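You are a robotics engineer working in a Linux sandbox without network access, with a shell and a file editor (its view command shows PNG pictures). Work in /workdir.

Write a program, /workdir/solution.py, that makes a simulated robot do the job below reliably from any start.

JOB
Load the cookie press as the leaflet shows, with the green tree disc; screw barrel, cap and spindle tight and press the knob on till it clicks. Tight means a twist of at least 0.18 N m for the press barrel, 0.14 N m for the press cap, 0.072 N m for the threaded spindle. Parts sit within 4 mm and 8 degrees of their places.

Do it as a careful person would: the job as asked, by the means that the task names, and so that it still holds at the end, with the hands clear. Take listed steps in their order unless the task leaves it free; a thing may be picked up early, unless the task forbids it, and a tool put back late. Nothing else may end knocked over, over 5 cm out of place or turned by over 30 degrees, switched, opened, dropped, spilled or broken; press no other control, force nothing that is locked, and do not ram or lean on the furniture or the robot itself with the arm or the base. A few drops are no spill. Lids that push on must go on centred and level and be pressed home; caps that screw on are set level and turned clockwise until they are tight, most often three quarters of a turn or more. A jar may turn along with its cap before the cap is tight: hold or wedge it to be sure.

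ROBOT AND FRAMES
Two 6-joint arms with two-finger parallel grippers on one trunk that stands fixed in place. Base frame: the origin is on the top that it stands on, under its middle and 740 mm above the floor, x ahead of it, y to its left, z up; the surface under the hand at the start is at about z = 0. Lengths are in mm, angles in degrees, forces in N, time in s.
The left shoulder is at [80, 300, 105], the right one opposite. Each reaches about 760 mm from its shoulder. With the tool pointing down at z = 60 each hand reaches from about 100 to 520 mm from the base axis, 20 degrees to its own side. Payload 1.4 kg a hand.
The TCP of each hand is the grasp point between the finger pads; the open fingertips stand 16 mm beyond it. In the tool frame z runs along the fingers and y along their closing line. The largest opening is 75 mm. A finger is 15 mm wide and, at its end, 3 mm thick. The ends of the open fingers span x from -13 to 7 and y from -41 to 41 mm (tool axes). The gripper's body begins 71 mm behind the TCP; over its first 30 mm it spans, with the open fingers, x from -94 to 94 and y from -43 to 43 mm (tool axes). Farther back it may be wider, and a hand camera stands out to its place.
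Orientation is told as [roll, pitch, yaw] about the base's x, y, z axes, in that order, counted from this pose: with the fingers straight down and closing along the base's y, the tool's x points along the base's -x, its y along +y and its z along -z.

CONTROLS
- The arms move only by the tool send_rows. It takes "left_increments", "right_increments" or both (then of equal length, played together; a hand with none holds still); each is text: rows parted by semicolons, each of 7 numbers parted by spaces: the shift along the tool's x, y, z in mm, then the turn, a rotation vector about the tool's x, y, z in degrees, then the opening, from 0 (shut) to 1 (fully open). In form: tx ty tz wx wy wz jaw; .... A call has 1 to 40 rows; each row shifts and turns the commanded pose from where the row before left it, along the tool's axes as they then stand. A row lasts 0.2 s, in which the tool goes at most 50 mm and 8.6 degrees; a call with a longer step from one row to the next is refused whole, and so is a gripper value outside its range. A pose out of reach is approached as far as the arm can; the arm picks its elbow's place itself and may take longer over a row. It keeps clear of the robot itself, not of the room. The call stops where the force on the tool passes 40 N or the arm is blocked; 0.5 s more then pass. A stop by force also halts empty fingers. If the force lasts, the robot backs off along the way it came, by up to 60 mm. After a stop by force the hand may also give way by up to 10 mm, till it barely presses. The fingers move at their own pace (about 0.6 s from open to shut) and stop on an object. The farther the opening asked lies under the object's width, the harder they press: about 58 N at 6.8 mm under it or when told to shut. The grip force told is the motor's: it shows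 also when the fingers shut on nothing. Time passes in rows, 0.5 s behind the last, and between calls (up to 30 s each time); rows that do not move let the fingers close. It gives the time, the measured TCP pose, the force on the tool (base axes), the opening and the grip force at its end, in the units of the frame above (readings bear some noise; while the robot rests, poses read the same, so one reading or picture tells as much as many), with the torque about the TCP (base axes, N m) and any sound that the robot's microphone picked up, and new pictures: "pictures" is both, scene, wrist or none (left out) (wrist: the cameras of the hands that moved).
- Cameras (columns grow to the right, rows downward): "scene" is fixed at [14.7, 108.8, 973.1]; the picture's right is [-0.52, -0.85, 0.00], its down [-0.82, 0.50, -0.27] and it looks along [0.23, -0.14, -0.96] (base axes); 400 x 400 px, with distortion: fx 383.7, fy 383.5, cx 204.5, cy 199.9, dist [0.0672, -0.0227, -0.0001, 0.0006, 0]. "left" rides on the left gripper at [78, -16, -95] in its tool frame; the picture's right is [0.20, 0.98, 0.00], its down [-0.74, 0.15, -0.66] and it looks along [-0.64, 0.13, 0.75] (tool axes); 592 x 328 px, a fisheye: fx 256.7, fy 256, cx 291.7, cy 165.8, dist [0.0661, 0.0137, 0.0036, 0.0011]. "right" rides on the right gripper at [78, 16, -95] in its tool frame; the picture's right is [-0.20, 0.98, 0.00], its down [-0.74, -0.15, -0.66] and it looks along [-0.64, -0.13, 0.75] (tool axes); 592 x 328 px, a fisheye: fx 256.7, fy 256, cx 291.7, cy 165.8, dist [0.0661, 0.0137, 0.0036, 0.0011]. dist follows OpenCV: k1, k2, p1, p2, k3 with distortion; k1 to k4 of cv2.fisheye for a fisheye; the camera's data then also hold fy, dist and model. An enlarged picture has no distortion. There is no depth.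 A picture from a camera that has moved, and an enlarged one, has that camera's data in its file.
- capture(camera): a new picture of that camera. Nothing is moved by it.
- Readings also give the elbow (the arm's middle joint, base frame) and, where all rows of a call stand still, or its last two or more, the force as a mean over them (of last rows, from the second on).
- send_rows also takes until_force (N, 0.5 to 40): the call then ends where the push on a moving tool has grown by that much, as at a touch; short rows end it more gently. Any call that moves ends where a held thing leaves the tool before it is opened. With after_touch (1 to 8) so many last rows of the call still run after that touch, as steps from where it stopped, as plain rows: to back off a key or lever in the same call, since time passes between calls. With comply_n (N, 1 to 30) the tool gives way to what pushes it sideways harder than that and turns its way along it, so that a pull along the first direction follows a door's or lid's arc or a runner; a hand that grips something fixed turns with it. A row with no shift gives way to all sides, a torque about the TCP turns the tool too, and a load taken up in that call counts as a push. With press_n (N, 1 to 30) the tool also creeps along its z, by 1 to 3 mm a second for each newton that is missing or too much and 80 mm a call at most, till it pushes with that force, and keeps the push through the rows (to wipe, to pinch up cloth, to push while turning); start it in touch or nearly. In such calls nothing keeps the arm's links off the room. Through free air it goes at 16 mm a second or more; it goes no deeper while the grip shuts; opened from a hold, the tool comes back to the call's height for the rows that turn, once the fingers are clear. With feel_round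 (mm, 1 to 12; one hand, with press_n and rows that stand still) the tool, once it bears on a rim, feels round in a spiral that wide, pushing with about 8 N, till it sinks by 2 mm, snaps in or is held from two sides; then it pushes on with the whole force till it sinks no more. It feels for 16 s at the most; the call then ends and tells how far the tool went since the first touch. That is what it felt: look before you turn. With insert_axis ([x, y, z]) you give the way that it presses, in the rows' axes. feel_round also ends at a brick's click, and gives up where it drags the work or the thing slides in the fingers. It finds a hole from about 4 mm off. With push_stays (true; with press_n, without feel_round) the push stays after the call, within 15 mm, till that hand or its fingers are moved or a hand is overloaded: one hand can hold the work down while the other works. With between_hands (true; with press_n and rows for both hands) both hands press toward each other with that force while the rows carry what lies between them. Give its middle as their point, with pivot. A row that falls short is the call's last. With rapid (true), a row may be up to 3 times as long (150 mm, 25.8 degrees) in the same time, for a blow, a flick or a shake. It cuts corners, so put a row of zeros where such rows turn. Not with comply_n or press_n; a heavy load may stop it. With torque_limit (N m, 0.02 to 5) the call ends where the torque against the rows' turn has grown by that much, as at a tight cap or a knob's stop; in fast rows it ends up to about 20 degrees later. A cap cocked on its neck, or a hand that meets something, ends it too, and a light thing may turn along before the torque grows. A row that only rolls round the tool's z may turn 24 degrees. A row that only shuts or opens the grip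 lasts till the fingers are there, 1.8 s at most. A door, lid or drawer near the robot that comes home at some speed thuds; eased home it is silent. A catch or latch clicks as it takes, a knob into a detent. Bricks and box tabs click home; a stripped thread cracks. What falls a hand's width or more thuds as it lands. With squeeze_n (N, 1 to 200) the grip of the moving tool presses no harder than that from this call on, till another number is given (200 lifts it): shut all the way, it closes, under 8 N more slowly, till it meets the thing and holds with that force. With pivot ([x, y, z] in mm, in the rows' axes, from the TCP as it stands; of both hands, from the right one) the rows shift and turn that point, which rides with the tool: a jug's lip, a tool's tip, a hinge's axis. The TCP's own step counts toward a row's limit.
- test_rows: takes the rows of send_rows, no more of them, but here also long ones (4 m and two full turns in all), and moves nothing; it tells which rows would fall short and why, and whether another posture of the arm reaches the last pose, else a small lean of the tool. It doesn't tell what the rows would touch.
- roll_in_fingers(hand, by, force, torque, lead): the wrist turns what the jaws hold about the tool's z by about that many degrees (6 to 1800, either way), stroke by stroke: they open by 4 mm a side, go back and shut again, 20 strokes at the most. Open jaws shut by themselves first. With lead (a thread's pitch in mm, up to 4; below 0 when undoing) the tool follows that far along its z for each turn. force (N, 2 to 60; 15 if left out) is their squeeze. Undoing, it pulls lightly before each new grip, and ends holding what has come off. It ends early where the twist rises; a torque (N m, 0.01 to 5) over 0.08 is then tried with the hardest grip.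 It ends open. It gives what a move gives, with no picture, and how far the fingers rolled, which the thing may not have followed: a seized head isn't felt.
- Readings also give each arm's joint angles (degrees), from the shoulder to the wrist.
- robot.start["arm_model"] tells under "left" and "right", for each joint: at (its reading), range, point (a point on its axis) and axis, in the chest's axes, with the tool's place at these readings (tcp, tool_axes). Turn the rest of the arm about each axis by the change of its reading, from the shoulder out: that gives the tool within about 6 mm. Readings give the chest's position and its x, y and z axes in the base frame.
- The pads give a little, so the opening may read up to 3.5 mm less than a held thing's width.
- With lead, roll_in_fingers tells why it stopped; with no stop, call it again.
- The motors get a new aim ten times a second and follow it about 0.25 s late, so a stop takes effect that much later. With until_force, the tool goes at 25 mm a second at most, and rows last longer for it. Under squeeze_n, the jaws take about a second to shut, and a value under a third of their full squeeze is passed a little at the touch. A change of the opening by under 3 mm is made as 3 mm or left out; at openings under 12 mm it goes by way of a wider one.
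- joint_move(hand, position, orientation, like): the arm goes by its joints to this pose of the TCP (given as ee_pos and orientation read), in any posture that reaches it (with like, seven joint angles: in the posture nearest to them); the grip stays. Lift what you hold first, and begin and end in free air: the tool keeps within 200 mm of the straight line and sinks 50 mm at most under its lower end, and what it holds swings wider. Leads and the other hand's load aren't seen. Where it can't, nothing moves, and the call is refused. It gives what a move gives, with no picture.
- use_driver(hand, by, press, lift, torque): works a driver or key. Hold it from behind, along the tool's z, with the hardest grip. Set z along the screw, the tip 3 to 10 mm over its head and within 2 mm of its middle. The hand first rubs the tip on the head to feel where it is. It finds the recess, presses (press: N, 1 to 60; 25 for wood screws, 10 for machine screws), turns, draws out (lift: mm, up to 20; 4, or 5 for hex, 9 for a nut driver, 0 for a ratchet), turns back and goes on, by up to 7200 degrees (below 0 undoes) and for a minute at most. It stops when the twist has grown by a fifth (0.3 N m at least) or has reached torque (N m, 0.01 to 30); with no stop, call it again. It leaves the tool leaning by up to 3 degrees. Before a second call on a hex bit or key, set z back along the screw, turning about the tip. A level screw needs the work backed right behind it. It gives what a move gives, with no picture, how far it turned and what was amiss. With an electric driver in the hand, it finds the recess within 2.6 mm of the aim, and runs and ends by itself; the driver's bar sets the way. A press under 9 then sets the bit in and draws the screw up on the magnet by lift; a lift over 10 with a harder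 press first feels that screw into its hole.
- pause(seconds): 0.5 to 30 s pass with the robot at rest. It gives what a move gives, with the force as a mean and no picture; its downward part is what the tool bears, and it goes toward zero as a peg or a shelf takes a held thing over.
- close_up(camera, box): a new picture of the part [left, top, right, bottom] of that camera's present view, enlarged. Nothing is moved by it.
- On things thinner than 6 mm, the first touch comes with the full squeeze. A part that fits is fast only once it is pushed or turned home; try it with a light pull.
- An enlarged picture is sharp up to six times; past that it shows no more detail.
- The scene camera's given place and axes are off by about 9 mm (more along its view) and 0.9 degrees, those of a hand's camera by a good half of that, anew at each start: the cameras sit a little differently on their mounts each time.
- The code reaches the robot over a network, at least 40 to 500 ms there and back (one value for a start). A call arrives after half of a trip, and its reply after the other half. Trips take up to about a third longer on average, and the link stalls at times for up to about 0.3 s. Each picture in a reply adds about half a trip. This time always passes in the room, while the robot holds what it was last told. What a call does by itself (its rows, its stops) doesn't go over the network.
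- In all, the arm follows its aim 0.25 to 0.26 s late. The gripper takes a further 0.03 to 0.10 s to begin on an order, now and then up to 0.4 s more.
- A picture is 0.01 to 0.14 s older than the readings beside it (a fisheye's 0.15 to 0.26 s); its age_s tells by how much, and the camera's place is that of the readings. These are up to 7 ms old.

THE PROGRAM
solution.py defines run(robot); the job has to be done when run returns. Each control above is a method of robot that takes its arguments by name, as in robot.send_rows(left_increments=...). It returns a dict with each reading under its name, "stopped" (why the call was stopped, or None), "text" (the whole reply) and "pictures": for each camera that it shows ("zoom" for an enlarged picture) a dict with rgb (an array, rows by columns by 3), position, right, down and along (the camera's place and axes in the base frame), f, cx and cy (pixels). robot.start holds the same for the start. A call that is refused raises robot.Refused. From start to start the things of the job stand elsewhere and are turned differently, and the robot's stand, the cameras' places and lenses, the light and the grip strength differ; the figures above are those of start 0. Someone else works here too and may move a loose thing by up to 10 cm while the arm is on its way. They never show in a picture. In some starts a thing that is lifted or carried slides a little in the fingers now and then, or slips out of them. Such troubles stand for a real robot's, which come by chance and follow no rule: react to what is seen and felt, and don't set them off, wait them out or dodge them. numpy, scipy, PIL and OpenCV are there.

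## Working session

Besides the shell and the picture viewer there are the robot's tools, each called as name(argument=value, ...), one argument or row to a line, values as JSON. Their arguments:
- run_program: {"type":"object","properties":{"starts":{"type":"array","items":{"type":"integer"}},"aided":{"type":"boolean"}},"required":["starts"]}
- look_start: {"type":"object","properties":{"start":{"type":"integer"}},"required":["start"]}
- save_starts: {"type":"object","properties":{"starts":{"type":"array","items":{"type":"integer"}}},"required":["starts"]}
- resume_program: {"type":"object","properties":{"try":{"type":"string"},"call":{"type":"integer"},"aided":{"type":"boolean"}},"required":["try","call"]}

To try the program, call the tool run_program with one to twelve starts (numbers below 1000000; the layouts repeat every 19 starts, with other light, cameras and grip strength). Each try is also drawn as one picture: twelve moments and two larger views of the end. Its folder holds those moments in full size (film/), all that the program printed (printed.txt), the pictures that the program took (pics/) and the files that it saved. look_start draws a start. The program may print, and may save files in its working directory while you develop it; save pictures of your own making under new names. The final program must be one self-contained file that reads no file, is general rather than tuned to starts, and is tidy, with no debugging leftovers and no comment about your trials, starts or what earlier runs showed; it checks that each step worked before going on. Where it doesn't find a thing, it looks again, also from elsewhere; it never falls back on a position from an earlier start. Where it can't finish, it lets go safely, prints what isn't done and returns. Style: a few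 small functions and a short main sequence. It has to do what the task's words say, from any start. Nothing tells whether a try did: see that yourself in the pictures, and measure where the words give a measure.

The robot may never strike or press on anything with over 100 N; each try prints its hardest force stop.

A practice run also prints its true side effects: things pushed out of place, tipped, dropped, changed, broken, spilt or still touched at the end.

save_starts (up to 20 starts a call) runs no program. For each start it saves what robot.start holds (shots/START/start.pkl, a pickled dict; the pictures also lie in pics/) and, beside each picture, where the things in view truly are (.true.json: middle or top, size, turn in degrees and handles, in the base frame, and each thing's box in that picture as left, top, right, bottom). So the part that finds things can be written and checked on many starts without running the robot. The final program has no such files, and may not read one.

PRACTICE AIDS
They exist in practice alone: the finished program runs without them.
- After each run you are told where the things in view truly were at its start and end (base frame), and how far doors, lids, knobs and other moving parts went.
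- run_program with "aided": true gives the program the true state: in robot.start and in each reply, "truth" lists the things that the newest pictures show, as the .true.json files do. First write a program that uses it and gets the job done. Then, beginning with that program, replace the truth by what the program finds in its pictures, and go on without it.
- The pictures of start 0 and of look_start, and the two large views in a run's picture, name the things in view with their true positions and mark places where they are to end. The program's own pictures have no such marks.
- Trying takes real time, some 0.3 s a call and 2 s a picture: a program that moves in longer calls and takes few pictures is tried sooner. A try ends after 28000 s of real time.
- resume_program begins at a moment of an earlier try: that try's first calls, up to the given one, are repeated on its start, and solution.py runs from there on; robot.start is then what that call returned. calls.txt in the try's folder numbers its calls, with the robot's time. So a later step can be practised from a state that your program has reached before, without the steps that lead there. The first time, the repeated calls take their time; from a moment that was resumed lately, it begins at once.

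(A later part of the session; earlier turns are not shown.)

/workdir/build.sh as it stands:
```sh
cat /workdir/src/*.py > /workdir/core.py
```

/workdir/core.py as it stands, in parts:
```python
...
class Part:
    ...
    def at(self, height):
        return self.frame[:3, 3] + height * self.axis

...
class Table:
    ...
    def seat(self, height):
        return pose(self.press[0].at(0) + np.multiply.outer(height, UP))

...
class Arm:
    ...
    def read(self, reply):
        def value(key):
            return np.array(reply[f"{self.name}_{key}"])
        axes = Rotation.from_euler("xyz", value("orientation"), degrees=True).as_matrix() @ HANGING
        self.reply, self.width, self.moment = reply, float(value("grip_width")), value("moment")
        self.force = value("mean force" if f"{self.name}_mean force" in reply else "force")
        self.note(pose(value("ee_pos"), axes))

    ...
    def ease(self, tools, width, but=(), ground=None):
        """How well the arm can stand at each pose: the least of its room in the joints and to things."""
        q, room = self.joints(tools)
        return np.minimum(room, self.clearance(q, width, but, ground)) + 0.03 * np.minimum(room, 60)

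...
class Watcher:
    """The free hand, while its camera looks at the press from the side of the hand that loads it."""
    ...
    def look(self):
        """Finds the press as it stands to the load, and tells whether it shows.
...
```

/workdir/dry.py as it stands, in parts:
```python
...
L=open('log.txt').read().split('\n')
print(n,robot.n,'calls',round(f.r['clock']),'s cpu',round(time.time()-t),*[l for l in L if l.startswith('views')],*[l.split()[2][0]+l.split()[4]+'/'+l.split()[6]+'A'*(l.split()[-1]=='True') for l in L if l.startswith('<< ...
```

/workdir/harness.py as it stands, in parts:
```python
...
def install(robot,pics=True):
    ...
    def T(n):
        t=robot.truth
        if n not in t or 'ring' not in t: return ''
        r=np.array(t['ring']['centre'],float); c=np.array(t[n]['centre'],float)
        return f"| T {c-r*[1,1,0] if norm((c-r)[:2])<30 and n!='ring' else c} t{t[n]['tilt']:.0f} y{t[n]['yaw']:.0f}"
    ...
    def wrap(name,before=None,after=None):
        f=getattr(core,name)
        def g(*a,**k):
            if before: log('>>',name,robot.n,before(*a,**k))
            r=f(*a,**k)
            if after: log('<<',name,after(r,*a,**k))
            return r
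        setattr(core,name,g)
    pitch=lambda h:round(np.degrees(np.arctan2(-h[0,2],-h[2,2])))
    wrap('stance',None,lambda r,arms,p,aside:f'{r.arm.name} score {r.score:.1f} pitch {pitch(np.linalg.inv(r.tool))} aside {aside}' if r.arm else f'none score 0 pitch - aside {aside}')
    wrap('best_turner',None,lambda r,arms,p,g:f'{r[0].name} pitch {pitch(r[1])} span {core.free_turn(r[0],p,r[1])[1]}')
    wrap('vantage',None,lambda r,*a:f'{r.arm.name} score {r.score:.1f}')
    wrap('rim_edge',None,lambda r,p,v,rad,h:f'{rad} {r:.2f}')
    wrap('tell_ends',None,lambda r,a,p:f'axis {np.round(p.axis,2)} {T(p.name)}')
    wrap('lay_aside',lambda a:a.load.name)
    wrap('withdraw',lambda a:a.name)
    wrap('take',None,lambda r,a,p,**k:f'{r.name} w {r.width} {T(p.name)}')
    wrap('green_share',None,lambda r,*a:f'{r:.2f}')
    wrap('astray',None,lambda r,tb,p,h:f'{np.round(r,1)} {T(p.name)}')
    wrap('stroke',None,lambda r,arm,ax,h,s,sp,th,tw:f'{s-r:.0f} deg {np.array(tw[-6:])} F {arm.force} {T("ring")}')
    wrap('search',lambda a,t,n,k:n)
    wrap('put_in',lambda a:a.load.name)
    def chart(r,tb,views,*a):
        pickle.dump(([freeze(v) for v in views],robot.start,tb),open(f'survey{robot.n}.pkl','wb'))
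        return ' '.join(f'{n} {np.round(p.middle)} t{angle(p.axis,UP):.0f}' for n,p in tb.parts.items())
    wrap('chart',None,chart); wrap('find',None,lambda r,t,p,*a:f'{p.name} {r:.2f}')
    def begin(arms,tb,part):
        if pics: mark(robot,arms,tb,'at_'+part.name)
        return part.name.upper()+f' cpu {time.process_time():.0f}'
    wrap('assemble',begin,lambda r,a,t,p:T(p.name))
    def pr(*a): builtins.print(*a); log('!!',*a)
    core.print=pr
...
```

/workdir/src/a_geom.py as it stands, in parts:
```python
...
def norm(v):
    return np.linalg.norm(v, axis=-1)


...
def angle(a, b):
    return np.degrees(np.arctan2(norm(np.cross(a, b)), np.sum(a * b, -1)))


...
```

```bash
cd /workdir; cat src/m_survey.py src/n_look.py src/q_screw.py src/z_main.py
```

```text
# ---------------------------------------------------------------- survey

# For the left arm, mirrored for the right: the tool's x, y, z, yaw, pitch and lean.
LOOKOUTS = [(320, 300, 160, 0, 0, 0), (210, 330, 165, -80, 5, 12), (215, 280, 160, -10, 3, 0),
            (250, 130, 160, -20, 0, 0), (220, 30, 170, -100, 5, 25), (160, 80, 270, -45, 35, 0),
            (220, 160, 190, 0, 40, -30), (260, 330, 270, -55, 35, 25)]
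PARKING = (230, 350, 220, 10, 22, 0)


def station(arm, x, y, z, yaw, pitch, lean):
    return pose([x, y * arm.side, z], facing(yaw * arm.side, pitch, lean * arm.side))


def park(arms):
    for arm in arms:
        if not arm.parked:
            arm.travel(station(arm, *PARKING))
            arm.parked, arm.shun = True, None


def tour(arm, attempt):
    """Pictures from an arm's lookouts. These shift from one attempt to the next, and rise over what is in the way."""
    views, random = [], np.random.default_rng(attempt)
    for lookout in LOOKOUTS:
        lookout = lookout + min(attempt, 1) * random.uniform(-1, 1, 6) * [25, 25, 0, 15, 0, 0]
        for rise in (0, 50, 100):
            tool = station(arm, *lookout + rise * np.array([0, 0, 1, 0, 0.25, 0]))
            if arm.joints(tool)[1] > 1 and arm.clearance(arm.joints(tool)[0], arm.width) > 15:
                arm.travel(tool)
                views.append(arm.view(arm.robot.capture(camera=arm.name)["pictures"][arm.name]))
                break
    park([arm])
    return views


def chart(table, views, but=(), missing=None):
    """Maps the parts that lie about. One that the views hardly show stays where it was, unless it is missed there."""
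    votes, known = colour_votes(views, table), table.parts
    table.parts = {part.name: part for part in but if part} if known and known["ring"] in but else {}
    for name in COLOURS:
        part = known.get(name) or Part(name)
        before = part.frame
        if part not in but and find(table, part, views, votes) < 0.14 and before is not None and name != missing:
            part.frame = before
        table.parts[name] = part
        for stand, (owner, level) in zip(table.stands, (("disc", POST), ("spindle", BOARD))):
            upright = abs(part.axis[2]) > 0.95 and abs(outline([part])[:, 2].min() - level - 3) < 8
            if name == owner and part not in but and (upright or before is None):
                stand.frame = pose(part.middle * [1, 1, 0])
        if name == "ring":
            table.press = table.press or [part]
            table.stack(part.middle, part.height / 2)
    table.floor = BOARD


def first_survey(arms, table):
    views = []
    for arm in arms:
        arm.glide(pose([-10, 0, 150 - arm.aim[2, 3]]) @ arm.aim, 12)
        views += tour(arm, 0)
    calibrate(arms, views)
    table.leaflet = find_leaflet(views)
    chart(table, views)


def search(arms, table, name, attempt):
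    """Surveys the table anew for a missing thing, well clear of where a missing press may stand."""
    fixtures = table.fixtures
    if name == "press":
        top = max(outline(table.press)[:, 2])
        table.fixtures = fixtures + [pillar("unknown", table.press[0].at(0), 120, top)]
    table.floor = TALLEST
    try:
        park(arms)
        views = [view for arm in arms for view in tour(arm, attempt)]
    finally:
        table.fixtures, table.floor = fixtures, BOARD
    placed = [arm.load for arm in arms] + table.press[int(name == "press"):]
    chart(table, views, placed, "ring" if name == "press" else name)


# ---------------------------------------------------------------- looking closely

Vantage = namedtuple("Vantage", "score arm tool")


def vantage(arms, parts, points, way, slant, side=None):
    """The best pose for a hand's camera to see points of some parts from, at a slant to a direction.

    With a side, it should also look along that line as seen from above.
    """
    middle, distance = (points.max(0) + points.min(0)) / 2, 125 + 0.7 * np.ptp(points, axis=0).max()
    frames, options = pose(middle, facing(*grid(YAWS[::2], np.arange(-20, 61, 10), (-25, 0, 25)))), []
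    for arm, back in itertools.product(arms, (0, 45)):
        spot = arm.mount[:3, 3] * [1, 0, 1] + (distance + back) * turn((-12 if arm.load else -28) * Y) @ UP
        tools = frames @ pose(-spot)
        lines = (tools @ arm.mount)[:, :3, 3] - middle
        off = np.abs(angle(lines, way) - slant)
        tools, lines, off = tools[off < 25], lines[off < 25], off[off < 25]
        free = arm.gap(middle + lines[:, None] * np.linspace(0.2, 1, 9)[:, None], parts).min(-1)
        score = np.minimum(np.minimum(arm.ease(tools, arm.span), free + 2), 20) - off / 2.5 - effort(arm, tools)
        if side is not None:
            score -= 25 * (1 - np.abs(unit(lines[:, :2]) @ unit(side[:2])))
        options.append(Vantage(score.max() - 4 * arm.parked - back / 15, arm, tools[score.argmax()]))
    return max(options, key=lambda option: option.score)


def effort(arm, tools):
    return 0.015 * norm(turn_of(tools[:, :3, :3] @ arm.tool[:3, :3].T))


def go(arms, arm, tool):
    """Takes one hand to a pose, with the other out of its way."""
    park([other for other in arms if other is not arm])
    arm.travel(tool)


def find_near(part, view, shift, tilt, others):
    """Fits a part to an enlarged picture as it should stand, or else leaning any way."""
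    start, middle = part.frame, part.middle
    for lean in [np.zeros(3), *(20 * turn(YAWS[::10, None] * part.axis) @ start[:3, 0])]:
        part.frame = swing(middle, lean) @ start
        if sight([part], view, shift, (tilt, tilt, 0), part.centre, others):
            return
    part.frame = start
    raise Missing(part.name)


def find_exactly(arm, part):
    find_near(part, arm.zoom(outline([part]), 30), 3, 3, arm.table.around(part))


def find_press(table, view, height, but):
    """Finds the press without one part in an enlarged picture, most exactly about a height."""
    shown = [part for part in table.press if part.name not in INNER and part is not but]
    seen = sight(shown, view, (2.5, 2.5, 1.5), (0.3, 0.3, 0), table.seat(height), [but, *table.press])
    table.stack(table.press[0].at(height), height)
    return seen


def rim_edge(part, view, radius, height):
    """How marked an edge there is at a radius of the barrel's end, once that end is fitted to the view."""
    fit([part], [view], 1.5, (1, 1, 0), part.frame @ pose(height * UP))
    radii = np.arange(20, 24, 0.1)
    pixels = view.project(part.circle(radii, height))
    tones = cv2.remap(view.tones, pixels.astype(np.float32), None, cv2.INTER_LINEAR)
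    steps = norm(np.gradient(ndimage.uniform_filter1d(tones, 3, 0), axis=0)) * view.clear(pixels).all(0)
    return (steps / (steps.max(0) + 0.01)).mean(1)[np.abs(radii - radius) < 0.25].max()


def right_way(arm, part):
    """Whether the barrel's top is where it is thought to be. That end alone is chamfered inside."""
    start, view = part.frame, arm.zoom(part.circle(part.radius, part.height))
    chamfered = rim_edge(part, view, 21.8, part.height)
    part.reverse()
    plain = rim_edge(part, view, 21, 0)
    part.frame = start
    return chamfered > plain


def tell_ends(arms, part):
    """Finds the barrel's foot, which alone takes the ring's thread."""
    foot, top = (vantage(arms, [part], part.circle(part.radius, height), way, 32)
                 for height, way in ((0, -part.axis), (part.height, part.axis)))
    if foot.score > top.score:
        top = foot
        part.reverse()
    go(arms, top.arm, top.tool)
    find_exactly(top.arm, part)
    if not right_way(top.arm, part):
        part.reverse()


def astray(table, part, height):
    """How far a part's foot is beside the press's axis, how far above a height, and how much it leans."""
    offset = part.at(0) - table.seat(height)[:3, 3]
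    return norm(offset[:2]), offset[2], angle(part.axis, UP)


def green_share(view, points):
    columns, rows = np.rint(view.project(points)[view.clear(view.project(points))]).astype(int).T
    return np.sum(view.rgb[rows, columns, 1] > view.rgb[rows, columns, 0]) / max(len(rows), 1)


def inspect(arms, table, part):
    """Checks that a part which the hand has left rests in the press. If not, it no longer counts to it."""
    place, ring = PLACES[part.name], table.press[0]
    _, arm, tool = vantage(arms, table.press, outline(table.press), UP, place.slant)
    go(arms, arm, tool)
    view = arm.zoom(outline(table.press))
    if not find_press(table, view, place.rim, part):
        raise Missing("press")
    table.press.remove(part)
    if part.name != "disc":
        find_near(part, view, (1, 1, 2), 2, table.press)
    elif green_share(view, ring.circle(26, place.rim)) > 0.03 or green_share(view, ring.circle(19, 12)) < 0.5:
        raise Missing(part.name)        # the ring's wall mirrors the disc, so its colour tells more than its edges
    aside, above, lean = astray(table, part, place.rest)
    if part.name == "barrel" and above < -2.6 and not right_way(arm, part):
        part.reverse()
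        raise Trouble("the barrel is upside down")
    if aside > 4.5 or above > 4 or lean > 6:
        raise Trouble(f"the {part.name} sits {above:.0f} mm high, {aside:.0f} mm aside and {lean:.0f} degrees askew")
    table.add(part, part.level)


# ---------------------------------------------------------------- screwing

# How a threaded part is gripped, its thread's lead, the twist that is tight in N m, and the push in N
# by which the table's friction holds the press against that twist.
Thread = namedtuple("Thread", "grip lead tight push")
THREADS = {
    "barrel": Thread(Grip(95, (0, 0, 4), (12, 20, 4, 28), 200), 3, 0.18, 27),
    "cap": Thread(GRIPS["cap"]._replace(pitches=(12, 20, 28, 4)), 3, 0.14, 23),
    "spindle": Thread(GRIPS["spindle"]._replace(pitches=(25, 30, 20, 36, 45)), 4, 0.072, 15),
}


def free_turn(arm, part, hold):
    """The first yaw and the span of the longest free stroke round a part's axis."""
    tools = spun(part.frame, YAWS) @ np.linalg.inv(hold)
    rooms = [arm.ease(backed(tools, by), OPEN, arm.table.press, 0) for by in (0, 35)]
    return longest_run((rooms[0] > 9) & (rooms[1] > 3))


def best_turner(arms, part, grip):
    """The arm and the hold that give the longest strokes."""
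    def worth(option):
        arm, pitch = option
        return free_turn(arm, part, holding(grip, pitch))[1] * (1 - abs(pitch - 12) / 60) * (1 - 0.15 * arm.parked)
    arm, pitch = max(itertools.product(arms, grip.pitches), key=worth)
    return arm, holding(grip, pitch)


def is_tight(twists, thread):
    """Whether the last two twists pass the wrist's own friction by the tight one."""
    return len(twists) > 2 and min(twists[-2:]) - min(np.median(twists), 0.14) > thread.tight + 0.015


def stroke(arm, axis, hold, start, span, thread, twists):
    """Turns the gripped part clockwise while pressing down, noting the twists. Tells the yaw that it got to."""
    push = thread.push
    arm.move(rest=3, push=np.linspace(0, push, 4))
    for angles in np.split(np.linspace(0, span, 4 * int(span / 26 + 1) + 1)[1:], int(span / 26 + 1)):
        tools = spun(lifted(axis, -thread.lead * angles / 360), start - angles) @ np.linalg.inv(hold)
        arm.move(arm.joints(tools)[0], push=push)
        twists.append(arm.moment[2])
        push = np.clip(push + 0.5 * (thread.push - arm.force[2]), 0.5 * thread.push, thread.push + 5)
        if angles[0] > span / 8 + 10 and is_tight(twists, thread):
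            break
    arm.move(rest=3, push=np.linspace(push, 0, 5)[1:])
    return start - angles[-1]


def follow(arm, part):
    """Finds the press, and how high the part that is being screwed in stands in it."""
    table, rim = arm.table, PLACES[part.name].rim
    view = arm.zoom(np.r_[outline([part]), table.press[0].circle(32, rim)])
    if not sight([part], view, (2, 2, 1.2), (0.3, 0.3, 0), part.centre, table.press):
        raise Trouble(f"the {part.name} doesn't show on the press")
    foot = part.middle - part.height / 2 * UP
    table.stack(np.append(foot[:2], table.press[0].at(0)[2]), 0)
    find_press(table, view, rim, part)
    part.level = foot[2] - table.press[0].at(0)[2]
    table.stack(foot, part.level)


def screw(arms, table, part):
    thread, place, twists = THREADS[part.name], PLACES[part.name], []
    arm, hold = best_turner(arms, part, thread.grip)
    opening = girth(part, thread.grip.height) + 16

    def gripping(yaw):
        return spun(part.frame, yaw) @ np.linalg.inv(hold)
    start, span = free_turn(arm, part, hold)
    go(arms, arm, backed(gripping(start), 35))
    arm.opening, left = opening, ((place.rest - place.seat) / thread.lead + 1.2) * 360
    follow(arm, part)
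    while left > 0 and span > 20:
        arm.glide(gripping(start), 7)
        arm.settle(1.5)
        arm.jaws(0, squeeze_n=200)
        yaw = stroke(arm, part.frame, hold, start, span, thread, twists)
        left, part.level = left - (start - yaw), max(part.level - thread.lead * (start - yaw) / 360, place.seat)
        table.stack(np.append(carry(arm.tool @ hold, thread.grip.height * UP)[:2], table.press[0].at(0)[2]), 0)
        arm.jaws(opening)
        if not is_tight(twists, thread):
            start, span = free_turn(arm, part, hold)
            start = yaw + (start - yaw + 90) % 360 - 90
        arm.move(arm.joints(gripping(np.linspace(yaw, start, int(abs(start - yaw) / 6) + 2)))[0], rest=2)
        follow(arm, part)
        if is_tight(twists, thread) and part.level < place.seat + 2.5:
            arm.retreat()
            part.level = place.seat
            return
    raise Trouble(f"the {part.name} doesn't get tight")


# ---------------------------------------------------------------- the job

def withdraw(arm):
    """Gets a hand clear after a step went wrong. It keeps what it holds."""
    if arm.parked:
        return
    try:
        arm.move(rest=5)
        if arm.load:
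            arm.glide(lifted(arm.aim, np.clip(PLACES[arm.load.name].rim + 20 - arm.load.at(0)[2], 0, 70)))
        elif arm.opening < OPEN or arm.clearance(arm.q, OPEN) < 10:
            let_go(arm, arm.width + 12)
    except Trouble as trouble:
        print(f"while withdrawing: {trouble}")


def give_up(arm):
    """Puts back what the hand holds, and gets it clear."""
    try:
        if arm.load:
            set_down(arm, arm.source @ np.linalg.inv(arm.hold))
        park([arm])
    except Trouble as trouble:
        print(f"while clearing the {arm.name} hand: {trouble}")


def assemble(arms, table, part):
    """Puts a part in its place in the press, and tries again where that goes wrong."""
    missing, place = None, PLACES[part.name]
    for attempt in range(1, 9):
        try:
            if missing:
                search(arms, table, missing, attempt)
            if part not in table.press:
                put_in(arms, next((arm for arm in arms if arm.load), None) or fetch(arms, table, part))
            inspect(arms, table, part)
            if part.name in THREADS:
                screw(arms, table, part)
            return
        except Trouble as trouble:
            print(f"{part.name}: {trouble}")
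            missing = getattr(trouble, "name", None)
            if isinstance(trouble, Slipped) and astray(table, part, 0)[0] < 15:      # it may have fallen in
                missing = None
                table.add(part, place.rest)
            for arm in arms:
                withdraw(arm)
    raise Trouble(f"gave up on the {part.name}")


def run(robot):
    table, steps = Table(), list(PLACES)
    arms = [Arm(robot, name, table) for name in ("left", "right")]
    try:
        first_survey(arms, table)
        while steps:
            assemble(arms, table, table.parts[steps[0]])
            steps.pop(0)
        print("The press is loaded, tight and has its knob on.")
    except (Trouble, robot.Refused) as trouble:
        print(f"Stopped: {trouble}. Not done: {', '.join(steps)}.")
    for arm in arms:
        give_up(arm)
```

```bash
cd /workdir; cat src/p_hands.py; cat off.py dev.py
```

```text
# ---------------------------------------------------------------- taking

# The height on the part that meets this spot of the tool, the tool's pitches against the part's
# axis (the best first), and the squeeze in N.
Grip = namedtuple("Grip", "height spot pitches squeeze")
GRIPS = {
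    "disc": Grip(1.2, (2, 0, 12), (12, 20, 4, 28, -8), 25),
    "barrel": Grip(72, (-2, 0, 2), (55, 63, 45, -55, -65, -45, 70), 200),
    "dough": Grip(70, (0, 0, 8), (20, 28, 12, 36, 45, 55, 65, -55, 75, -65), 4),
    "piston": Grip(19.5, (2, 0, 12.5), (12, 20, 28, 4, -8, -20), 200),
    "cap": Grip(8, (1, 0, 10), (12, 20, 28, 4, -8, -20), 200),
    "spindle": Grip(89, (-1, 0, 4), (30, 25, 36, 45, 55, 65, -55, -65), 200),
    "knob": Grip(9, (1, 0, 10), (28, 22, 35, -28, -36, -45), 200),
}
CROSSWISE = (80, -80, 65, -65, 95, -95, 55, -55, 110, -110)       # pitches for a part that is only laid aside
LONG, EITHER_WAY_UP = ("barrel", "dough", "spindle"), ("disc", "dough")
STANDOFF = 48       # how far behind a grip the hand stops to look

Stance = namedtuple("Stance", "score arm tool")     # the tool's pose in the part's frame


def holding(grip, pitch):
    """The frame of a part in that of the tool which grips it."""
    return pose(grip.spot) @ np.linalg.inv(pose(grip.height * UP, facing(0, pitch)))


def girth(part, height):
    radii = np.arange(0, 40, 0.25)
    return 2 * radii[part.gap(carry(part.frame, np.outer(radii, X) + height * UP)) <= 0].max()


def ground(part):
    return min(outline([part])[:, 2].min(), BOARD + 5)


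def room_at_press(arm, part, hold, width):
    """For each yaw, how well the arm can stand over the press and put a part in."""
    table, place = arm.table, PLACES[part.name]
    low, high = (arm.ease(spun(table.seat(level), YAWS) @ np.linalg.inv(hold), width, [part, *table.press], 0)
                 for level in (max(place.rest, place.rim + 12 - GRIPS[part.name].height), place.rim + 20))
    return np.minimum(low, high + 2)


def stance(arms, part, aside):
    """The best arm and grip to take a part with and, unless it is only laid aside, to put it in."""
    grip, turns, best = GRIPS[part.name], spun(np.eye(4), YAWS), Stance(0, None, None)
    width = girth(part, grip.height) + 9
    if part.name in EITHER_WAY_UP or (aside and part.name == "barrel"):
        turns = np.r_[turns, turns @ part.end_for_end]
    near_first = sorted(arms, key=lambda arm: -arm.side * part.middle[1])
    for (rank, pitch), arm in itertools.product(enumerate(CROSSWISE if aside else grip.pitches), near_first):
        hold = holding(grip, pitch)
        tools = part.frame @ turns @ np.linalg.inv(hold)
        tools = tools[tools[:, 2, 2] < -0.3]
        if len(tools) and best.score < 15 - 0.5 * rank:
            score = np.minimum(arm.ease(tools, width, [part], ground(part)),
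                               arm.ease(backed(tools, STANDOFF), OPEN, [], ground(part)) + 3)
            worth = min(score.max(), 16) - 0.5 * rank
            if worth > best.score and not aside:
                worth = min(worth, room_at_press(arm, part, hold, width).max() - 0.5 * rank)
            if worth > best.score:
                tool = tools[np.argmax(score - effort(arm, tools))]
                best = Stance(worth, arm, np.linalg.inv(part.frame) @ tool)
    return best


def approach(arms, part, aside):
    """Brings a hand right behind its grip on a part, and finds the part exactly from there."""
    for _ in range(3):
        _, arm, tool = stance(arms, part, aside)
        if arm is None:
            raise Trouble(f"there is no room to grip the {part.name} as it lies")
        foot, axis = part.at(0), part.axis
        go(arms, arm, backed(part.frame @ tool, STANDOFF))
        find_exactly(arm, part)
        if norm(part.at(0) - foot) < 9 and angle(part.axis, axis) < 6:
            break
    return arm, part.frame @ tool


def measure_load(arm, view):
    """Finds how the load sits in the fingers."""
    part = arm.load
    pivot = arm.tool @ pose(GRIPS[part.name].spot)
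    seen = sight([part], view, (2, 0.5, 2), (0.7, 3, 0.7), pivot, arm.table.around(part))
    arm.hold = np.linalg.inv(arm.tool) @ part.frame
    return seen


def take(arms, part, aside=False):
    """Grips a part and lifts it. Tells which arm has it."""
    grip = GRIPS[part.name]
    width = girth(part, grip.height)
    arm, tool = approach(arms, part, aside)
    rooms = [arm.ease(tool, width + spare, [part], ground(part)) for spare in (9, 16)]
    arm.opening = width + (16 if rooms[1] > min(rooms[0], 10) - 1 else 9)
    tips = carry(tool, finger_corners(arm.opening)[:, 0].reshape(-1, 3))[:, 2].min()
    tool = lifted(tool, max(ground(part) + min(grip.height - 2.7, 2) - tips, 0))
    arm.glide(backed(tool, 28), 10)
    arm.settle(1.2)
    arm.glide(tool, 7)
    if tips > ground(part):
        arm.settle(1.2)
    arm.jaws(0, 6, squeeze_n=grip.squeeze)
    if not 0.7 * width < arm.width < width + 4:
        raise Missing(part.name)
    if part.name in EITHER_WAY_UP and part.axis @ tool[:3, 2] > 0:
        part.reverse()
    part.dent = max(1 - arm.width / width, 0) * arm.tool[:3, 1] @ part.frame[:3, :3] * (part.name == "dough")
    arm.load, arm.hold = part, np.linalg.inv(arm.tool) @ part.frame
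    arm.grasp, arm.source = arm.width, part.frame
    arm.glide(lifted(arm.aim, 50))
    measure_load(arm, arm.zoom(outline([part]), 20))
    return arm


def let_go(arm, opening):
    if arm.load:
        arm.load.dent, arm.load = np.zeros(3), None
    arm.jaws(opening, 3)
    arm.retreat()


def set_down(arm, tool):
    """Lowers the load at a pose of the tool till it bears on the table, and lets go."""
    arm.travel(lifted(tool, 45))
    arm.glide(lifted(tool, 12))
    arm.settle(1.5)
    for height in range(9, -13, -3):
        arm.glide(lifted(tool, height))
        if arm.tool[2, 3] > arm.aim[2, 3] + 2.5:
            break
    let_go(arm, arm.width + 12)


def lay_aside(arm):
    """Lays a long part on the bare table and square to the arm, where it can be gripped from either end."""
    part, table, pitches = arm.load, arm.table, np.arange(-70, 71)
    pitch = pitches[np.abs((facing(0, pitches) @ arm.hold[:3, 2])[:, 2]).argmin()]
    bearing, reach, side = grid(np.arange(-70, 71, 5), (260, 300, 340, 380), (-90, 90))
    spots = arm.links.points[0] * [1, 1, 0] + reach[:, None] * (turn(bearing[:, None] * UP) @ X)
    tools = pose(spots + part.radius * UP, facing(bearing + side, pitch)) @ pose(-carry(arm.hold, part.height / 2 * UP))
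    off_boards = norm(spots[:, None] - [stand.at(0) for stand in table.stands]).min(-1) - BOARD_SPAN
    score = np.minimum(arm.ease(tools, OPEN, [], 0), 13) + np.minimum(table.gap(spots, [part]), 70) / 5
    set_down(arm, tools[np.argmax(score + np.minimum(off_boards, 0) / 5 - norm(spots - table.press[0].middle) / 100)])


def fetch(arms, table, part):
    """Takes a part such that it can go in foot first. One that lies badly for that is first laid aside."""
    if part.name == "barrel" and astray(table, part, 0)[0] > 10:
        tell_ends(arms, part)
    if part.name in LONG and part.axis[2] < 0.7 and stance(arms, part, False).score < 6:
        lay_aside(take(arms, part, aside=True))
    return take(arms, part)


# ---------------------------------------------------------------- putting in

def longest_run(free):
    """The highest yaw and the span of the longest run of free yaws."""
    labels = ndimage.label(np.tile(free, 2))[0]
    run = np.flatnonzero(labels == np.bincount(labels, labels > 0).argmax()) if free.any() else np.zeros(1)
    span = min(6 * np.ptp(run), 150)
    return YAWS[0] + 6 * run.mean() + span / 2, span


def over(arm, height, yaw):
    """The tool's pose that holds its load on the press's axis."""
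    return spun(arm.table.seat(height), yaw) @ np.linalg.inv(arm.hold)


class Watcher:
    """The free hand, while its camera looks at the press from the side of the hand that loads it."""

    def __init__(self, arms, holder):
        self.holder, self.table, self.part = holder, holder.table, holder.load
        self.arm = next(arm for arm in arms if arm is not holder)
        self.rim, self.drift = PLACES[self.part.name].rim, np.zeros(3)      # drift: how the two arms disagree

    def __enter__(self):
        self.arm.shun = self.holder.bulk()
        parts = [self.part, *self.table.press]
        self.arm.travel(vantage([self.arm], parts, self.scene(), UP, 57, self.holder.tool[:3, 1]).tool)
        return self

    def __exit__(self, *_):
        park([self.arm])

    def scene(self):
        points = outline([self.part, *self.table.press])
        return points[np.abs(points[:, 2] - self.rim + 30) < 100]

    def side_view(self):
        """A picture, placed such that it shows the load where the holder has it."""
        part, view = self.part, self.arm.zoom(self.scene() - self.drift, 20)
        held, view.other = part.frame, self.holder
        for shift in (4, 1):
            view.place(self.drift)
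            seen = sight([part], view, shift, (1.5, 1.5, 0), held, self.table.press)
            self.drift, part.frame = self.drift + held[:3, 3] - part.at(0), held
        view.place(self.drift)
        return view if seen else None

    def look(self):
        """Finds the press as it stands to the load, and tells whether it shows.

        One camera can't tell the distance well, so the holder's tells where on the watcher's line of sight it is.
        """
        holder, table, ring = self.holder, self.table, self.table.press[0]
        own = holder.zoom(np.r_[outline([self.part]), ring.circle(32, self.rim)])
        if not measure_load(holder, own):
            raise Trouble(f"the {self.part.name} doesn't show in the fingers")
        side = self.side_view()
        seen = side is not None and find_press(table, side, self.rim, self.part)
        spot = ring.at(self.rim)
        if not find_press(table, own, self.rim, self.part):
            return seen
        if seen:
            along, ahead = unit(spot - side.eye), unit(spot - own.eye)
            square = unit(np.cross(np.cross(ahead, holder.tool[:3, 1]), ahead))
            crossing = square @ along
            table.stack(spot + along * crossing * (square @ (ring.at(self.rim) - spot)) / (crossing ** 2 + 0.03), self.rim)
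        return True


def deepest(arm, yaw, opening):
    """How low the load can be held before it rests or the fingers near the press."""
    place = PLACES[arm.load.name]
    levels = np.arange(place.rim + 12, place.rest - 2.5, -0.5)
    balls = np.r_[hand_balls(arm.width, arm.side), hand_balls(opening, arm.side)]
    gaps = arm.table.gap(carry(over(arm, levels, yaw), balls[:, :3]), [arm.load]) - balls[:, 3]
    return levels[max(np.cumprod(gaps.min(-1) > 2.8).sum() - 1, 0)]


def line_up(arm, watcher, yaw, level):
    """Brings the load's foot to a level on the press's axis."""
    for tolerance in (-1, 0.7, 0.7, 0.9, 1.1, 1.3, np.inf):
        if not watcher.look():
            raise Missing("press")
        aside, above, lean = astray(arm.table, arm.load, level)
        if max(aside, abs(above) / 3, lean / 2.5) < tolerance:
            return
        arm.glide(over(arm, level, yaw), 5)
        arm.settle(0, 1)


def insert(arm, watcher, yaw, opening):
    """Lowers the load into the press as far as the fingers can go with it."""
    part, place = arm.load, PLACES[arm.load.name]
    for _ in range(4):
        line_up(arm, watcher, yaw, max(place.rim + place.hover, deepest(arm, yaw, opening)))
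        depth, above_rim, start = deepest(arm, yaw, opening), arm.aim, astray(arm.table, part, 0)[1]
        if depth > place.rim:
            return
        for level in sorted({max(depth, place.rim - 12), depth}, reverse=True):
            arm.glide(lifted(above_rim, level - start), 2 if level > place.rim - 20 else 8)
            watcher.look()
            aside, above, lean = astray(arm.table, part, max(level, place.rest))
            if aside > 8 or above > 2.6 or lean > 8:
                break
        else:
            return
        arm.glide(above_rim, 4)
        if watcher.look() and astray(arm.table, part, place.rim)[1] < -1:      # a thread has caught after all
            arm.glide(lifted(above_rim, depth - start), 2)
            return
    raise Trouble(f"the {part.name} doesn't go in")


def press_home(arm):
    """Pushes the load down ever harder till it has clicked."""
    for push in range(8, 34, 4):
        arm.move(rest=2, push=push)
        if arm.clicked:
            break
    arm.move(rest=3, push=np.linspace(push, 0, 5)[1:])
    if not arm.clicked:
        raise Trouble(f"the {arm.load.name} doesn't click")


def put_in(arms, arm):
    part, place = arm.load, PLACES[arm.load.name]
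    opening = girth(part, GRIPS[part.name].height) + (4 if part.name == "piston" else 12)
    room = room_at_press(arm, part, arm.hold, opening)
    yaw, span = longest_run(room > min(8, room.max() - 3)) if part.name == "spindle" else (YAWS[room.argmax()], 0)
    go(arms, arm, over(arm, place.rim + 22, yaw))
    arm.clicked = False
    with Watcher(arms, arm) as watcher:
        insert(arm, watcher, yaw, opening)
    if part.name == "knob":
        press_home(arm)
    arm.load, part.dent = None, np.zeros(3)
    arm.table.add(part, place.rest)
    if part.name == "spindle":      # it stands by itself only once its thread has caught
        stroke(arm, part.frame, arm.hold, yaw, span, THREADS["spindle"]._replace(push=6), [])
    let_go(arm, opening)


"""offline helpers"""
from dev import *
import glob, json, types
from mont import mont, scatter
def tru(s): return truth({'truth':json.load(open(f'/workdir/shots/{s%19}/pics/000_scene.true.json'))['things']})
def survey(s):
    f=glob.glob(f'/workdir/runs/00[678]_start{s}/survey.pkl')[0]
    vs,st=pickle.load(open(f,'rb')); rb=types.SimpleNamespace(start=st)
    tb=Table(); arms=[Arm(rb,'left',tb),Arm(rb,'right',tb)]
    return arms,[thaw(d,arms[d['name']=='right']) for d in vs]
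def calibrated(s):
    vs,st=pickle.load(open(f'/workdir/cal/{s}.pkl','rb')); rb=types.SimpleNamespace(start=st)
    tb=Table(); arms=[Arm(rb,'left',tb),Arm(rb,'right',tb)]; views=[thaw(d,arms[d['name']=='right']) for d in vs]
    for v in views: v.arm.offsets=v.offsets; v.arm.mount=v.mount
    return arms,views
import os
def ref_table(s,tb):
    P,G=pickle.load(open(f'/workdir/ref/{s}.pkl','rb')); T=tru(s)
    for n in P: tb.parts[n]=Part(n,frame=P[n])
    t=T['leaflet']; R=turn((t['yaw']+90)*UP); foot=np.array(t['centre'])*[1,1,0]-96*R[:,0]
    Rl=R@turn(25*Y); tb.leaflet=(G@pose(foot+Rl@[40,0,146],Rl),np.array([40,210,150]))
    for k in (-62,62): tb.fixtures.append(pillar('disc2',carry(G,(T['disc']['centre']+k*turn(T['disc']['yaw']*UP)@X)*[1,1,0]),24,24))
    return G
def setup(robot):
    s=int(os.getcwd().split('start')[-1]); robot=Spy(robot)
    vs,st=pickle.load(open(f'/workdir/cal/{s}.pkl','rb')); tb=Table(); now=robot.start; robot.start=st
    arms=[Arm(robot,'left',tb),Arm(robot,'right',tb)]; robot.start=now
    for d in vs: a=arms[d['name']=='right']; a.offsets=d['offsets']; a.mount=d['mount']
    for a in arms: a.read(now); a.order=a.reading; a.goal=a.q
    ref_table(s,tb); watch(robot); return robot,arms,tb

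def watch(robot):
    """log every single-view fit with an overlay"""
    plain=core.fit; count=[0]
    def fit(parts,views,*a,**k):
        f0=parts[0].frame.copy(); c0=parts[0].middle; m=plain(parts,views,*a,**k); p=parts[0]
        if len(views)<=2:
            count[0]+=1; name=f'f{robot.n:03d}_{count[0]:02d}_{p.name}'
            cv2.imwrite(name+'.jpg',draw(views[-1],parts,others=k.get('others',a[3] if len(a)>3 else ())),[1,90])
            log('  fit',name,round(m,2),'at',np.round(p.at(0),1),'moved',np.round(p.middle-c0,1),'tilt',round(angle(p.axis,UP),1),'by',round(angle(p.axis,f0[:3,2]),1))
        return m
    core.fit=fit
def rel(robot,*names):
    T=robot.truth; r=np.array(T['ring']['centre'])
    log('  TRUTH ring',r,T['ring']['yaw'],T['ring']['tilt'],*[f"{n} {np.array(T[n]['centre'])-r*[1,1,0]} yaw {T[n]['yaw']} tilt {T[n]['tilt']}" for n in names])

def mark(robot,arms,tb,name,**extra):
    """checkpoint for resume_program"""
    keep=[(a.robot,a.reply,a.lens) for a in arms]
    for a in arms: a.robot=None; a.reply=None
    pickle.dump((arms,tb,robot.n,robot.truth,extra),open(f'{name}.pkl','wb'))
    for a,k in zip(arms,keep): a.robot,a.reply,a.lens=k
    log('MARK',name,robot.n); print('MARK',name,robot.n)
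def resume(robot,path):
    robot=Spy(robot); arms,tb,robot.n,robot.truth,extra=pickle.load(open(f'/workdir/runs/{path}.pkl','rb'))
    for a in arms: a.robot=robot
    watch(robot); return robot,arms,tb
def trace():
    plain=Arm.send
    def send(a,postures,**k):
        r=plain(a,postures,**k); log('      order-q',postures[-1]-a.q,'goal-q',a.goal-a.q,'tcp miss',a.aim[:3,3]-a.tool[:3,3]); return r
    Arm.send=send

def torques():
    plain=Arm.send; f=open('tau.txt','w')
    def send(a,postures,**k):
        r=plain(a,postures,**k); T,P,A=a.links.forward(a.q)
        tau=np.cross(A,T[:3,3]-P)@a.force/1000+A@a.moment
        print(a.robot.n,*np.round(postures[-1]-a.q,3),*np.round(tau,3),file=f,flush=True); return r
    Arm.send=send

def picture(path):
    p=json.load(open(path+'.json')); p['rgb']=cv2.imread(path+'.png')[...,::-1].copy(); return p
def state(run,step):
    arms,tb,n,tr=pickle.load(open(f'/workdir/runs/{run}/at_{step}.pkl','rb')); return arms,tb
def zooms(run):
    """call number -> picture path"""
    calls=[int(l.split()[0]) for l in open(f'/workdir/runs/{run}/calls.txt') if 'close_up' in l]
    return dict(zip(calls,sorted((f[:-4] for f in glob.glob(f'/workdir/runs/{run}/pics/*_zoom.png')),key=lambda f:int(os.path.basename(f).split('_')[0]))))
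"""dev harness: logs every call to log.txt and keeps replies in log.pkl"""
import sys; sys.path.insert(0,'/workdir')
import pickle, time, traceback, numpy as np
import core
from core import *
np.set_printoptions(precision=2,suppress=True,linewidth=220)
F=None
def log(*a):
    global F
    if F is None: F=open('log.txt','w')
    print(*a,file=F,flush=True)
def extra(r): return [l for l in r['text'].split('\n') if not l.startswith(('left_','right_','chest','clock')) and 'allow a turn' not in l and 'times; it has' not in l]
def short(n): return n.replace('press ','').replace('chilled ','').replace('threaded ','').replace('nose ','').replace(' log','').replace('tree ','')
def truth(r): return {short(t['name']):t for t in r.get('truth',[])}
class Spy:
    def __init__(s,robot): s.robot=robot; s.start=robot.start; s.Refused=robot.Refused; s.n=0; s.clock=0; s.truth=truth(robot.start)
    def __getattr__(s,name):
        def call(**kw):
            r=getattr(s.robot,name)(**kw); s.n+=1; s.clock=r.get('clock',s.clock); s.truth.update(truth(r))
            h=[k[:-11] for k in kw if k.endswith('_increments')] or ([kw['hand']] if 'hand' in kw else [])
            o={k:v for k,v in kw.items() if not k.endswith('_increments') and k!='pictures'}
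            if h:
                h=h[0]; n=kw.get(h+'_increments','').count(';')+1
                log(f' #{s.n} {s.clock} {h[0]} n{n}',o or '',r[h+'_ee_pos'],r[h+'_orientation'],'F',r.get(h+'_mean force',r[h+'_force']),r[h+'_moment'],'w',r[h+'_grip_width'],r[h+'_finger_force'],r['stopped'] or '',extra(r) or '')
            return r
        return call
def freeze(v):
    d={k:x for k,x in v.__dict__.items() if k not in ('tones','fingers','hues')}; a=d.pop('arm'); d['name']=a.name; d['offsets']=a.offsets; d['mount']=a.mount; return d
def thaw(d,arm=None):
    v=View.__new__(View); v.__dict__.update(d); v.arm=arm; v.grain=d.get('grain',1.0); return v

def true_part(T,name,yawsign=1):
    t=T[name]; p=Part(name); c=np.array(t['centre'],float); ax=UP
    p.frame=standing(c-ax*p.height/2,ax); return p
def draw(view,parts,scale=1,col=(0,255,255),fing=False,others=()):
    im=cv2.resize(view.rgb[...,::-1].copy(),None,fx=scale,fy=scale,interpolation=cv2.INTER_CUBIC)
    if fing:
        m=cv2.resize(view.fingers.astype(np.uint8),None,fx=scale,fy=scale); cv2.drawContours(im,cv2.findContours(m,cv2.RETR_LIST,cv2.CHAIN_APPROX_NONE)[0],-1,(255,0,255),1)
    for p in parts:
        P,_=p.edges(view.eye,2.0); px=view.project(P); ok=view.clear(px)
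        for b in [*parts,*others]: ok&=~b.hides(P,view.eye)
        for u in (px[ok]+0.5)*scale-0.5: cv2.circle(im,tuple(int(v) for v in u*8),6,col,-1,cv2.LINE_AA,3)
    return im
```

```bash
cd /workdir; sed -i "s/wrap('put_in',lambda a:a.load.name)/wrap('put_in',lambda arms,a:a.load.name+' '+a.name)/" harness.py
python - <<'E'
s=open('/workdir/harness.py').read()
s=s.replace("wrap('vantage',None,lambda r,*a:f'{r.arm.name} score {r.score:.1f}')",
"""def vinfo(r,arms,parts,points,way,slant,side=None):
        line=(r.tool@r.arm.mount)[:3,3]-(points.max(0)+points.min(0))/2
        return f'{r.arm.name} score {r.score:.1f} dist {norm(line):.0f} slant {angle(line,way):.0f}'+('' if side is None else f' side {90-abs(90-angle(line*[1,1,0],side*[1,1,0])):.0f}')
    wrap('vantage',None,vinfo)""")
s=s.replace("    def pr(*a):","""    look=core.Watcher.look
    def wlook(w):
        r=look(w); a=w.part.at(0)-w.table.seat(0)[:3,3]; log('<< look',r,'est',np.round(a,1),'drift',np.round(w.drift,1),T(w.part.name)); return r
    core.Watcher.look=wlook
    def pr(*a):""")
open('/workdir/harness.py','w').write(s)
s=open('/workdir/dry.py').read()
s=s.replace("*[l.split()[2][0]+l.split()[4] for l in L if l.startswith('<< vantage')])","*[l.split()[2][0]+l.split()[4]+'/'+l.split()[-1] for l in L if l.startswith('<< vantage') and 'side' in l])")
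open('/workdir/dry.py','w').write(s)
E
export OMP_NUM_THREADS=1; sh build.sh; (time python dry.py 2 1) 2>&1 | tail -20
```

```text
The press is loaded, tight and has its knob on.
2 527 calls 919 s cpu 53 views 16 l16.0/12 n0/- r14.8/100A r12.9/-65 l15.5/28 r16.0/12 r16.0/12 r16.0/30 r15.0/35 | r12:150 r12:150 r30:90 | r-5.8/12 l7.5/29 r11.6/2 l11.8/4 l11.8/4 l5.9/36 l10.6/12

real	0m54.136s
user	0m49.125s
sys	0m4.789s
```

```bash
cd /workdir; python - <<'E'
s=open('/workdir/harness.py').read()
s=s.replace("return f'{r.arm.name} score {r.score:.1f} dist","mid=(points.max(0)+points.min(0))/2; free=r.arm.gap(mid+line*np.linspace(0.2,1,9)[:,None],parts).min()\n        return f'{r.arm.name} score {r.score:.1f} ease {float(r.arm.ease(r.tool,r.arm.span)):.0f} free {free:.0f} dist")
open('/workdir/harness.py','w').write(s)
E
export OMP_NUM_THREADS=1; (time (seq 0 18 | timeout 570 xargs -P2 -I{} sh -c 'python dry.py {} 1 > tmp/dry{}.txt 2>&1')) 2>&1 | tail -3; for i in $(seq 0 18); do tail -n 3 tmp/dry$i.txt | cut -c1-260; done
```

```text
real	8m15.059s
user	13m43.640s
sys	1m6.592s
    r=Fake.send_rows(s,**kw)
  File "<string>", line 17, in send_rows
AssertionError: -128.97304631294318
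    r=Fake.send_rows(s,**kw)
  File "<string>", line 17, in send_rows
AssertionError: -90.0
The press is loaded, tight and has its knob on.
2 527 calls 919 s cpu 59 views 16 l16.0/12 n0/- r14.8/100A r12.9/-65 l15.5/28 r16.0/12 r16.0/12 r16.0/30 r15.0/35 | r12:150 r12:150 r30:90 | r-5.8/12 l7.5/29 r11.6/2 l11.8/4 l11.8/4 l5.9/36 l10.6/12
The press is loaded, tight and has its knob on.
3 508 calls 874 s cpu 57 views 16 l16.0/12 l14.5/63 l14.5/63 l12.5/125 l12.5/125 r16.0/12 r15.5/12 r16.0/30 r14.4/35 | r12:150 r12:150 r30:84 | r-0.9/22 r9.5/17 r10.2/23 l11.5/10 l11.5/10 l11.7/1 l10.9/6
The press is loaded, tight and has its knob on.
4 519 calls 895 s cpu 56 views 16 l16.0/12 l14.5/-55 l14.5/-55 l15.5/28 r15.4/20 r15.5/20 r16.0/30 r14.3/35 | r12:150 r12:150 r30:78 | r3.5/11 r7.4/41 r11.3/7 l11.8/4 l11.3/1 l11.6/1 l10.7/0
The press is loaded, tight and has its knob on.
5 520 calls 892 s cpu 64 views 16 l15.9/12 n0/- l14.0/95A l12.5/63 l15.5/28 r16.0/12 r16.0/12 r16.0/30 r16.0/28 | l12:150 r12:150 r30:96 | r-3.8/3 r9.2/18 r10.4/13 l11.1/1 l11.1/1 l8.9/37 l10.2/8
The press is loaded, tight and has its knob on.
6 519 calls 890 s cpu 35 views 16 l16.0/12 l16.0/55 l16.0/55 l13.0/65 l13.0/65 r13.3/28 r16.0/12 r16.0/30 r14.2/35 | r12:150 r12:150 r30:84 | r-0.4/21 r6.4/13 r13.7/6 l9.3/19 l11.5/10 l7.4/30 l11.1/7
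    r=Fake.send_rows(s,**kw)
  File "<string>", line 17, in send_rows
AssertionError: -75.37531434778799
The press is loaded, tight and has its knob on.
8 513 calls 883 s cpu 61 views 16 l16.0/12 l2.8/70 l15.5/100A l14.0/-65 l15.5/28 r16.0/12 r15.9/12 r16.0/30 r14.7/28 | l12:150 r12:150 r30:96 | r-8.3/11 r6.4/31 r11.4/0 l11.2/6 l11.2/6 l4.9/42 l10.0/6
The press is loaded, tight and has its knob on.
9 536 calls 921 s cpu 74 views 16 l16.0/12 l3.1/-65 l16.0/-100A l3.2/-65 l16.0/20 r15.5/20 r16.0/12 r16.0/30 l14.5/28 | l12:150 r12:138 r30:78 | r-15.2/3 r8.3/17 r10.4/13 l11.2/6 l11.2/6 l8.4/30 r5.0/21
disc: the right arm finds no free way
Stopped: gave up on the disc. Not done: disc, barrel, dough, piston, cap, spindle, knob.
10 96 calls 163 s cpu 116 views 16 l16.0/12 | | r-4.5/16 r-4.5/16 r-4.5/16 r-4.5/16 r-4.5/16 r-4.5/16 r-4.5/16 r-4.5/16
The press is loaded, tight and has its knob on.
11 497 calls 851 s cpu 52 views 16 l16.0/12 l13.3/-55 l13.3/-55 l15.5/28 r16.0/12 r16.0/12 r16.0/30 r15.7/28 | l12:150 r12:150 r30:96 | r0.1/5 r7.5/29 r12.7/1 l11.2/6 l11.2/6 l8.0/42 l10.7/1
The press is loaded, tight and has its knob on.
12 508 calls 867 s cpu 51 views 16 l16.0/12 r9.3/70 r9.3/70 l15.5/28 r15.3/12 r16.0/12 r16.0/30 r14.4/35 | r12:150 r12:150 r30:84 | r-11.9/11 l10.5/6 r11.3/0 l11.4/10 l11.4/10 l7.5/43 l10.3/9
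The press is loaded, tight and has its knob on.
13 497 calls 860 s cpu 61 views 16 l16.0/12 r8.6/70 r8.6/70 l15.5/28 r15.5/20 r16.0/12 r16.0/30 l13.5/35 | r12:150 r12:150 r30:90 | r0.3/21 l8.2/12 r11.1/6 l11.9/3 l11.9/3 l14.0/6 r10.6/5
The press is loaded, tight and has its knob on.
14 494 calls 858 s cpu 54 views 16 l16.0/12 r12.2/-55 r12.2/-55 l16.0/20 l16.0/12 r16.0/12 r16.0/30 r15.1/28 | r12:150 r12:138 r36:102 | r-0.7/8 l7.7/26 r11.0/6 r11.1/6 l11.5/1 l9.7/29 l10.8/7
The press is loaded, tight and has its knob on.
15 508 calls 883 s cpu 54 views 16 l16.0/12 l10.4/-65 l10.4/-65 l15.5/28 r16.0/12 r16.0/12 r16.0/30 l14.2/35 | l12:150 r12:150 l30:84 | r3.2/5 r7.7/29 r13.7/1 l11.0/6 l11.0/6 l6.0/48 r10.7/6
The press is loaded, tight and has its knob on.
16 515 calls 870 s cpu 42 views 16 l16.0/12 l12.2/-65 l12.2/-65 l15.5/28 r15.5/20 r15.5/20 r15.7/30 r15.0/35 | l12:138 r12:120 r36:90 | r3.6/10 r9.8/31 r11.1/6 l11.9/3 l11.6/3 l13.0/18 l10.6/3
    r=Fake.send_rows(s,**kw)
  File "<string>", line 17, in send_rows
AssertionError: -87.9386134363258
    r=Fake.send_rows(s,**kw)
  File "<string>", line 17, in send_rows
AssertionError: -87.31983635686831
```

```bash
cd /workdir; for i in 0 1 7 17 18; do echo == $i; grep -E "core.py" tmp/dry$i.txt | sed 's/.*line/line/' | tr '\n' ' '; echo; grep -v "^ #" tmp/fake1_start$i/log.txt | tail -4 | cut -c1-200; done; for i in $(seq 0 18); do grep "side" tmp/fake1_start$i/log.txt | grep vantage | head -1; done
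```

```text
== 0
line 1654, in run line 1632, in assemble line 1495, in put_in line 1390, in __enter__ line 709, in travel line 620, in move line 596, in send 
  fit f043_002_disc  [] at [195.  180.8  73.5] moved [0. 0. 0.] tilt 2.0 by 0.0 | T [187. 185.  23.] t0 y-93
<< take left w 46.0 | T [187. 185.  23.] t0 y-93
>> put_in 43 disc left
<< vantage right score -12.5 ease 3 free 21 dist 210 slant 77 side 6
== 1
line 1654, in run line 1632, in assemble line 1495, in put_in line 1390, in __enter__ line 709, in travel line 620, in move line 596, in send 
  fit f043_002_disc  [] at [248.6  61.9  72.1] moved [0. 0. 0.] tilt 0.8 by 0.0 | T [242.  67.  23.] t0 y-107
<< take left w 46.0 | T [242.  67.  23.] t0 y-107
>> put_in 43 disc left
<< vantage right score -1.1 ease 16 free 22 dist 209 slant 78 side 16
== 7
line 1654, in run line 1632, in assemble line 1495, in put_in line 1390, in __enter__ line 709, in travel line 620, in move line 596, in send 
  fit f043_002_disc  [] at [228.8 102.7  72.5] moved [0. 0. 0.] tilt 0.5 by 0.0 | T [227. 102.  23.] t0 y-89
<< take left w 46.0 | T [227. 102.  23.] t0 y-89
>> put_in 43 disc left
<< vantage right score 3.1 ease 20 free 22 dist 209 slant 78 side 16
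== 17
line 1654, in run line 1632, in assemble line 1495, in put_in line 1390, in __enter__ line 709, in travel line 620, in move line 596, in send 
  fit f216_095_cap  [] at [285.2 -74.3  59.4] moved [0. 0. 0.] tilt 2.2 by 0.0 | T [277. -69.  21.] t0 y81
<< take right w 54.5 | T [277. -69.  21.] t0 y81
>> put_in 216 cap right
<< vantage left score 10.8 ease 23 free 46 dist 241 slant 69 side 0
== 18
line 1654, in run line 1632, in assemble line 1495, in put_in line 1390, in __enter__ line 709, in travel line 620, in move line 596, in send 
  fit f043_002_disc  [] at [174.4 105.5  74.5] moved [0. 0. 0.] tilt 0.7 by 0.0 | T [184. 101.  23.] t0 y-87
<< take left w 46.0 | T [184. 101.  23.] t0 y-87
>> put_in 43 disc left
<< vantage right score 0.6 ease 16 free 21 dist 209 slant 77 side 5
<< vantage right score -12.5 ease 3 free 21 dist 210 slant 77 side 6
<< vantage right score -1.1 ease 16 free 22 dist 209 slant 78 side 16
<< vantage right score -5.8 ease 10 free 21 dist 210 slant 77 side 12
<< vantage right score -0.9 ease 17 free 23 dist 209 slant 78 side 22
<< vantage right score 3.5 ease 21 free 22 dist 209 slant 78 side 11
<< vantage right score -3.8 ease 12 free 22 dist 209 slant 78 side 3
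<< vantage right score -0.4 ease 17 free 22 dist 209 slant 78 side 21
<< vantage right score 3.1 ease 20 free 22 dist 209 slant 78 side 16
<< vantage right score -8.3 ease 8 free 21 dist 209 slant 77 side 11
<< vantage right score -15.2 ease 1 free 22 dist 209 slant 78 side 3
<< vantage right score -4.5 ease 12 free 22 dist 209 slant 78 side 16
<< vantage right score 0.1 ease 16 free 21 dist 209 slant 77 side 5
<< vantage right score -11.9 ease 4 free 21 dist 209 slant 77 side 11
<< vantage right score 0.3 ease 18 free 22 dist 209 slant 78 side 21
<< vantage right score -0.7 ease 16 free 23 dist 209 slant 77 side 8
<< vantage right score 3.2 ease 19 free 22 dist 209 slant 78 side 5
<< vantage right score 3.6 ease 22 free 22 dist 209 slant 78 side 10
<< vantage right score -11.2 ease 5 free 22 dist 209 slant 78 side 2
<< vantage right score 0.6 ease 16 free 21 dist 209 slant 77 side 5
```

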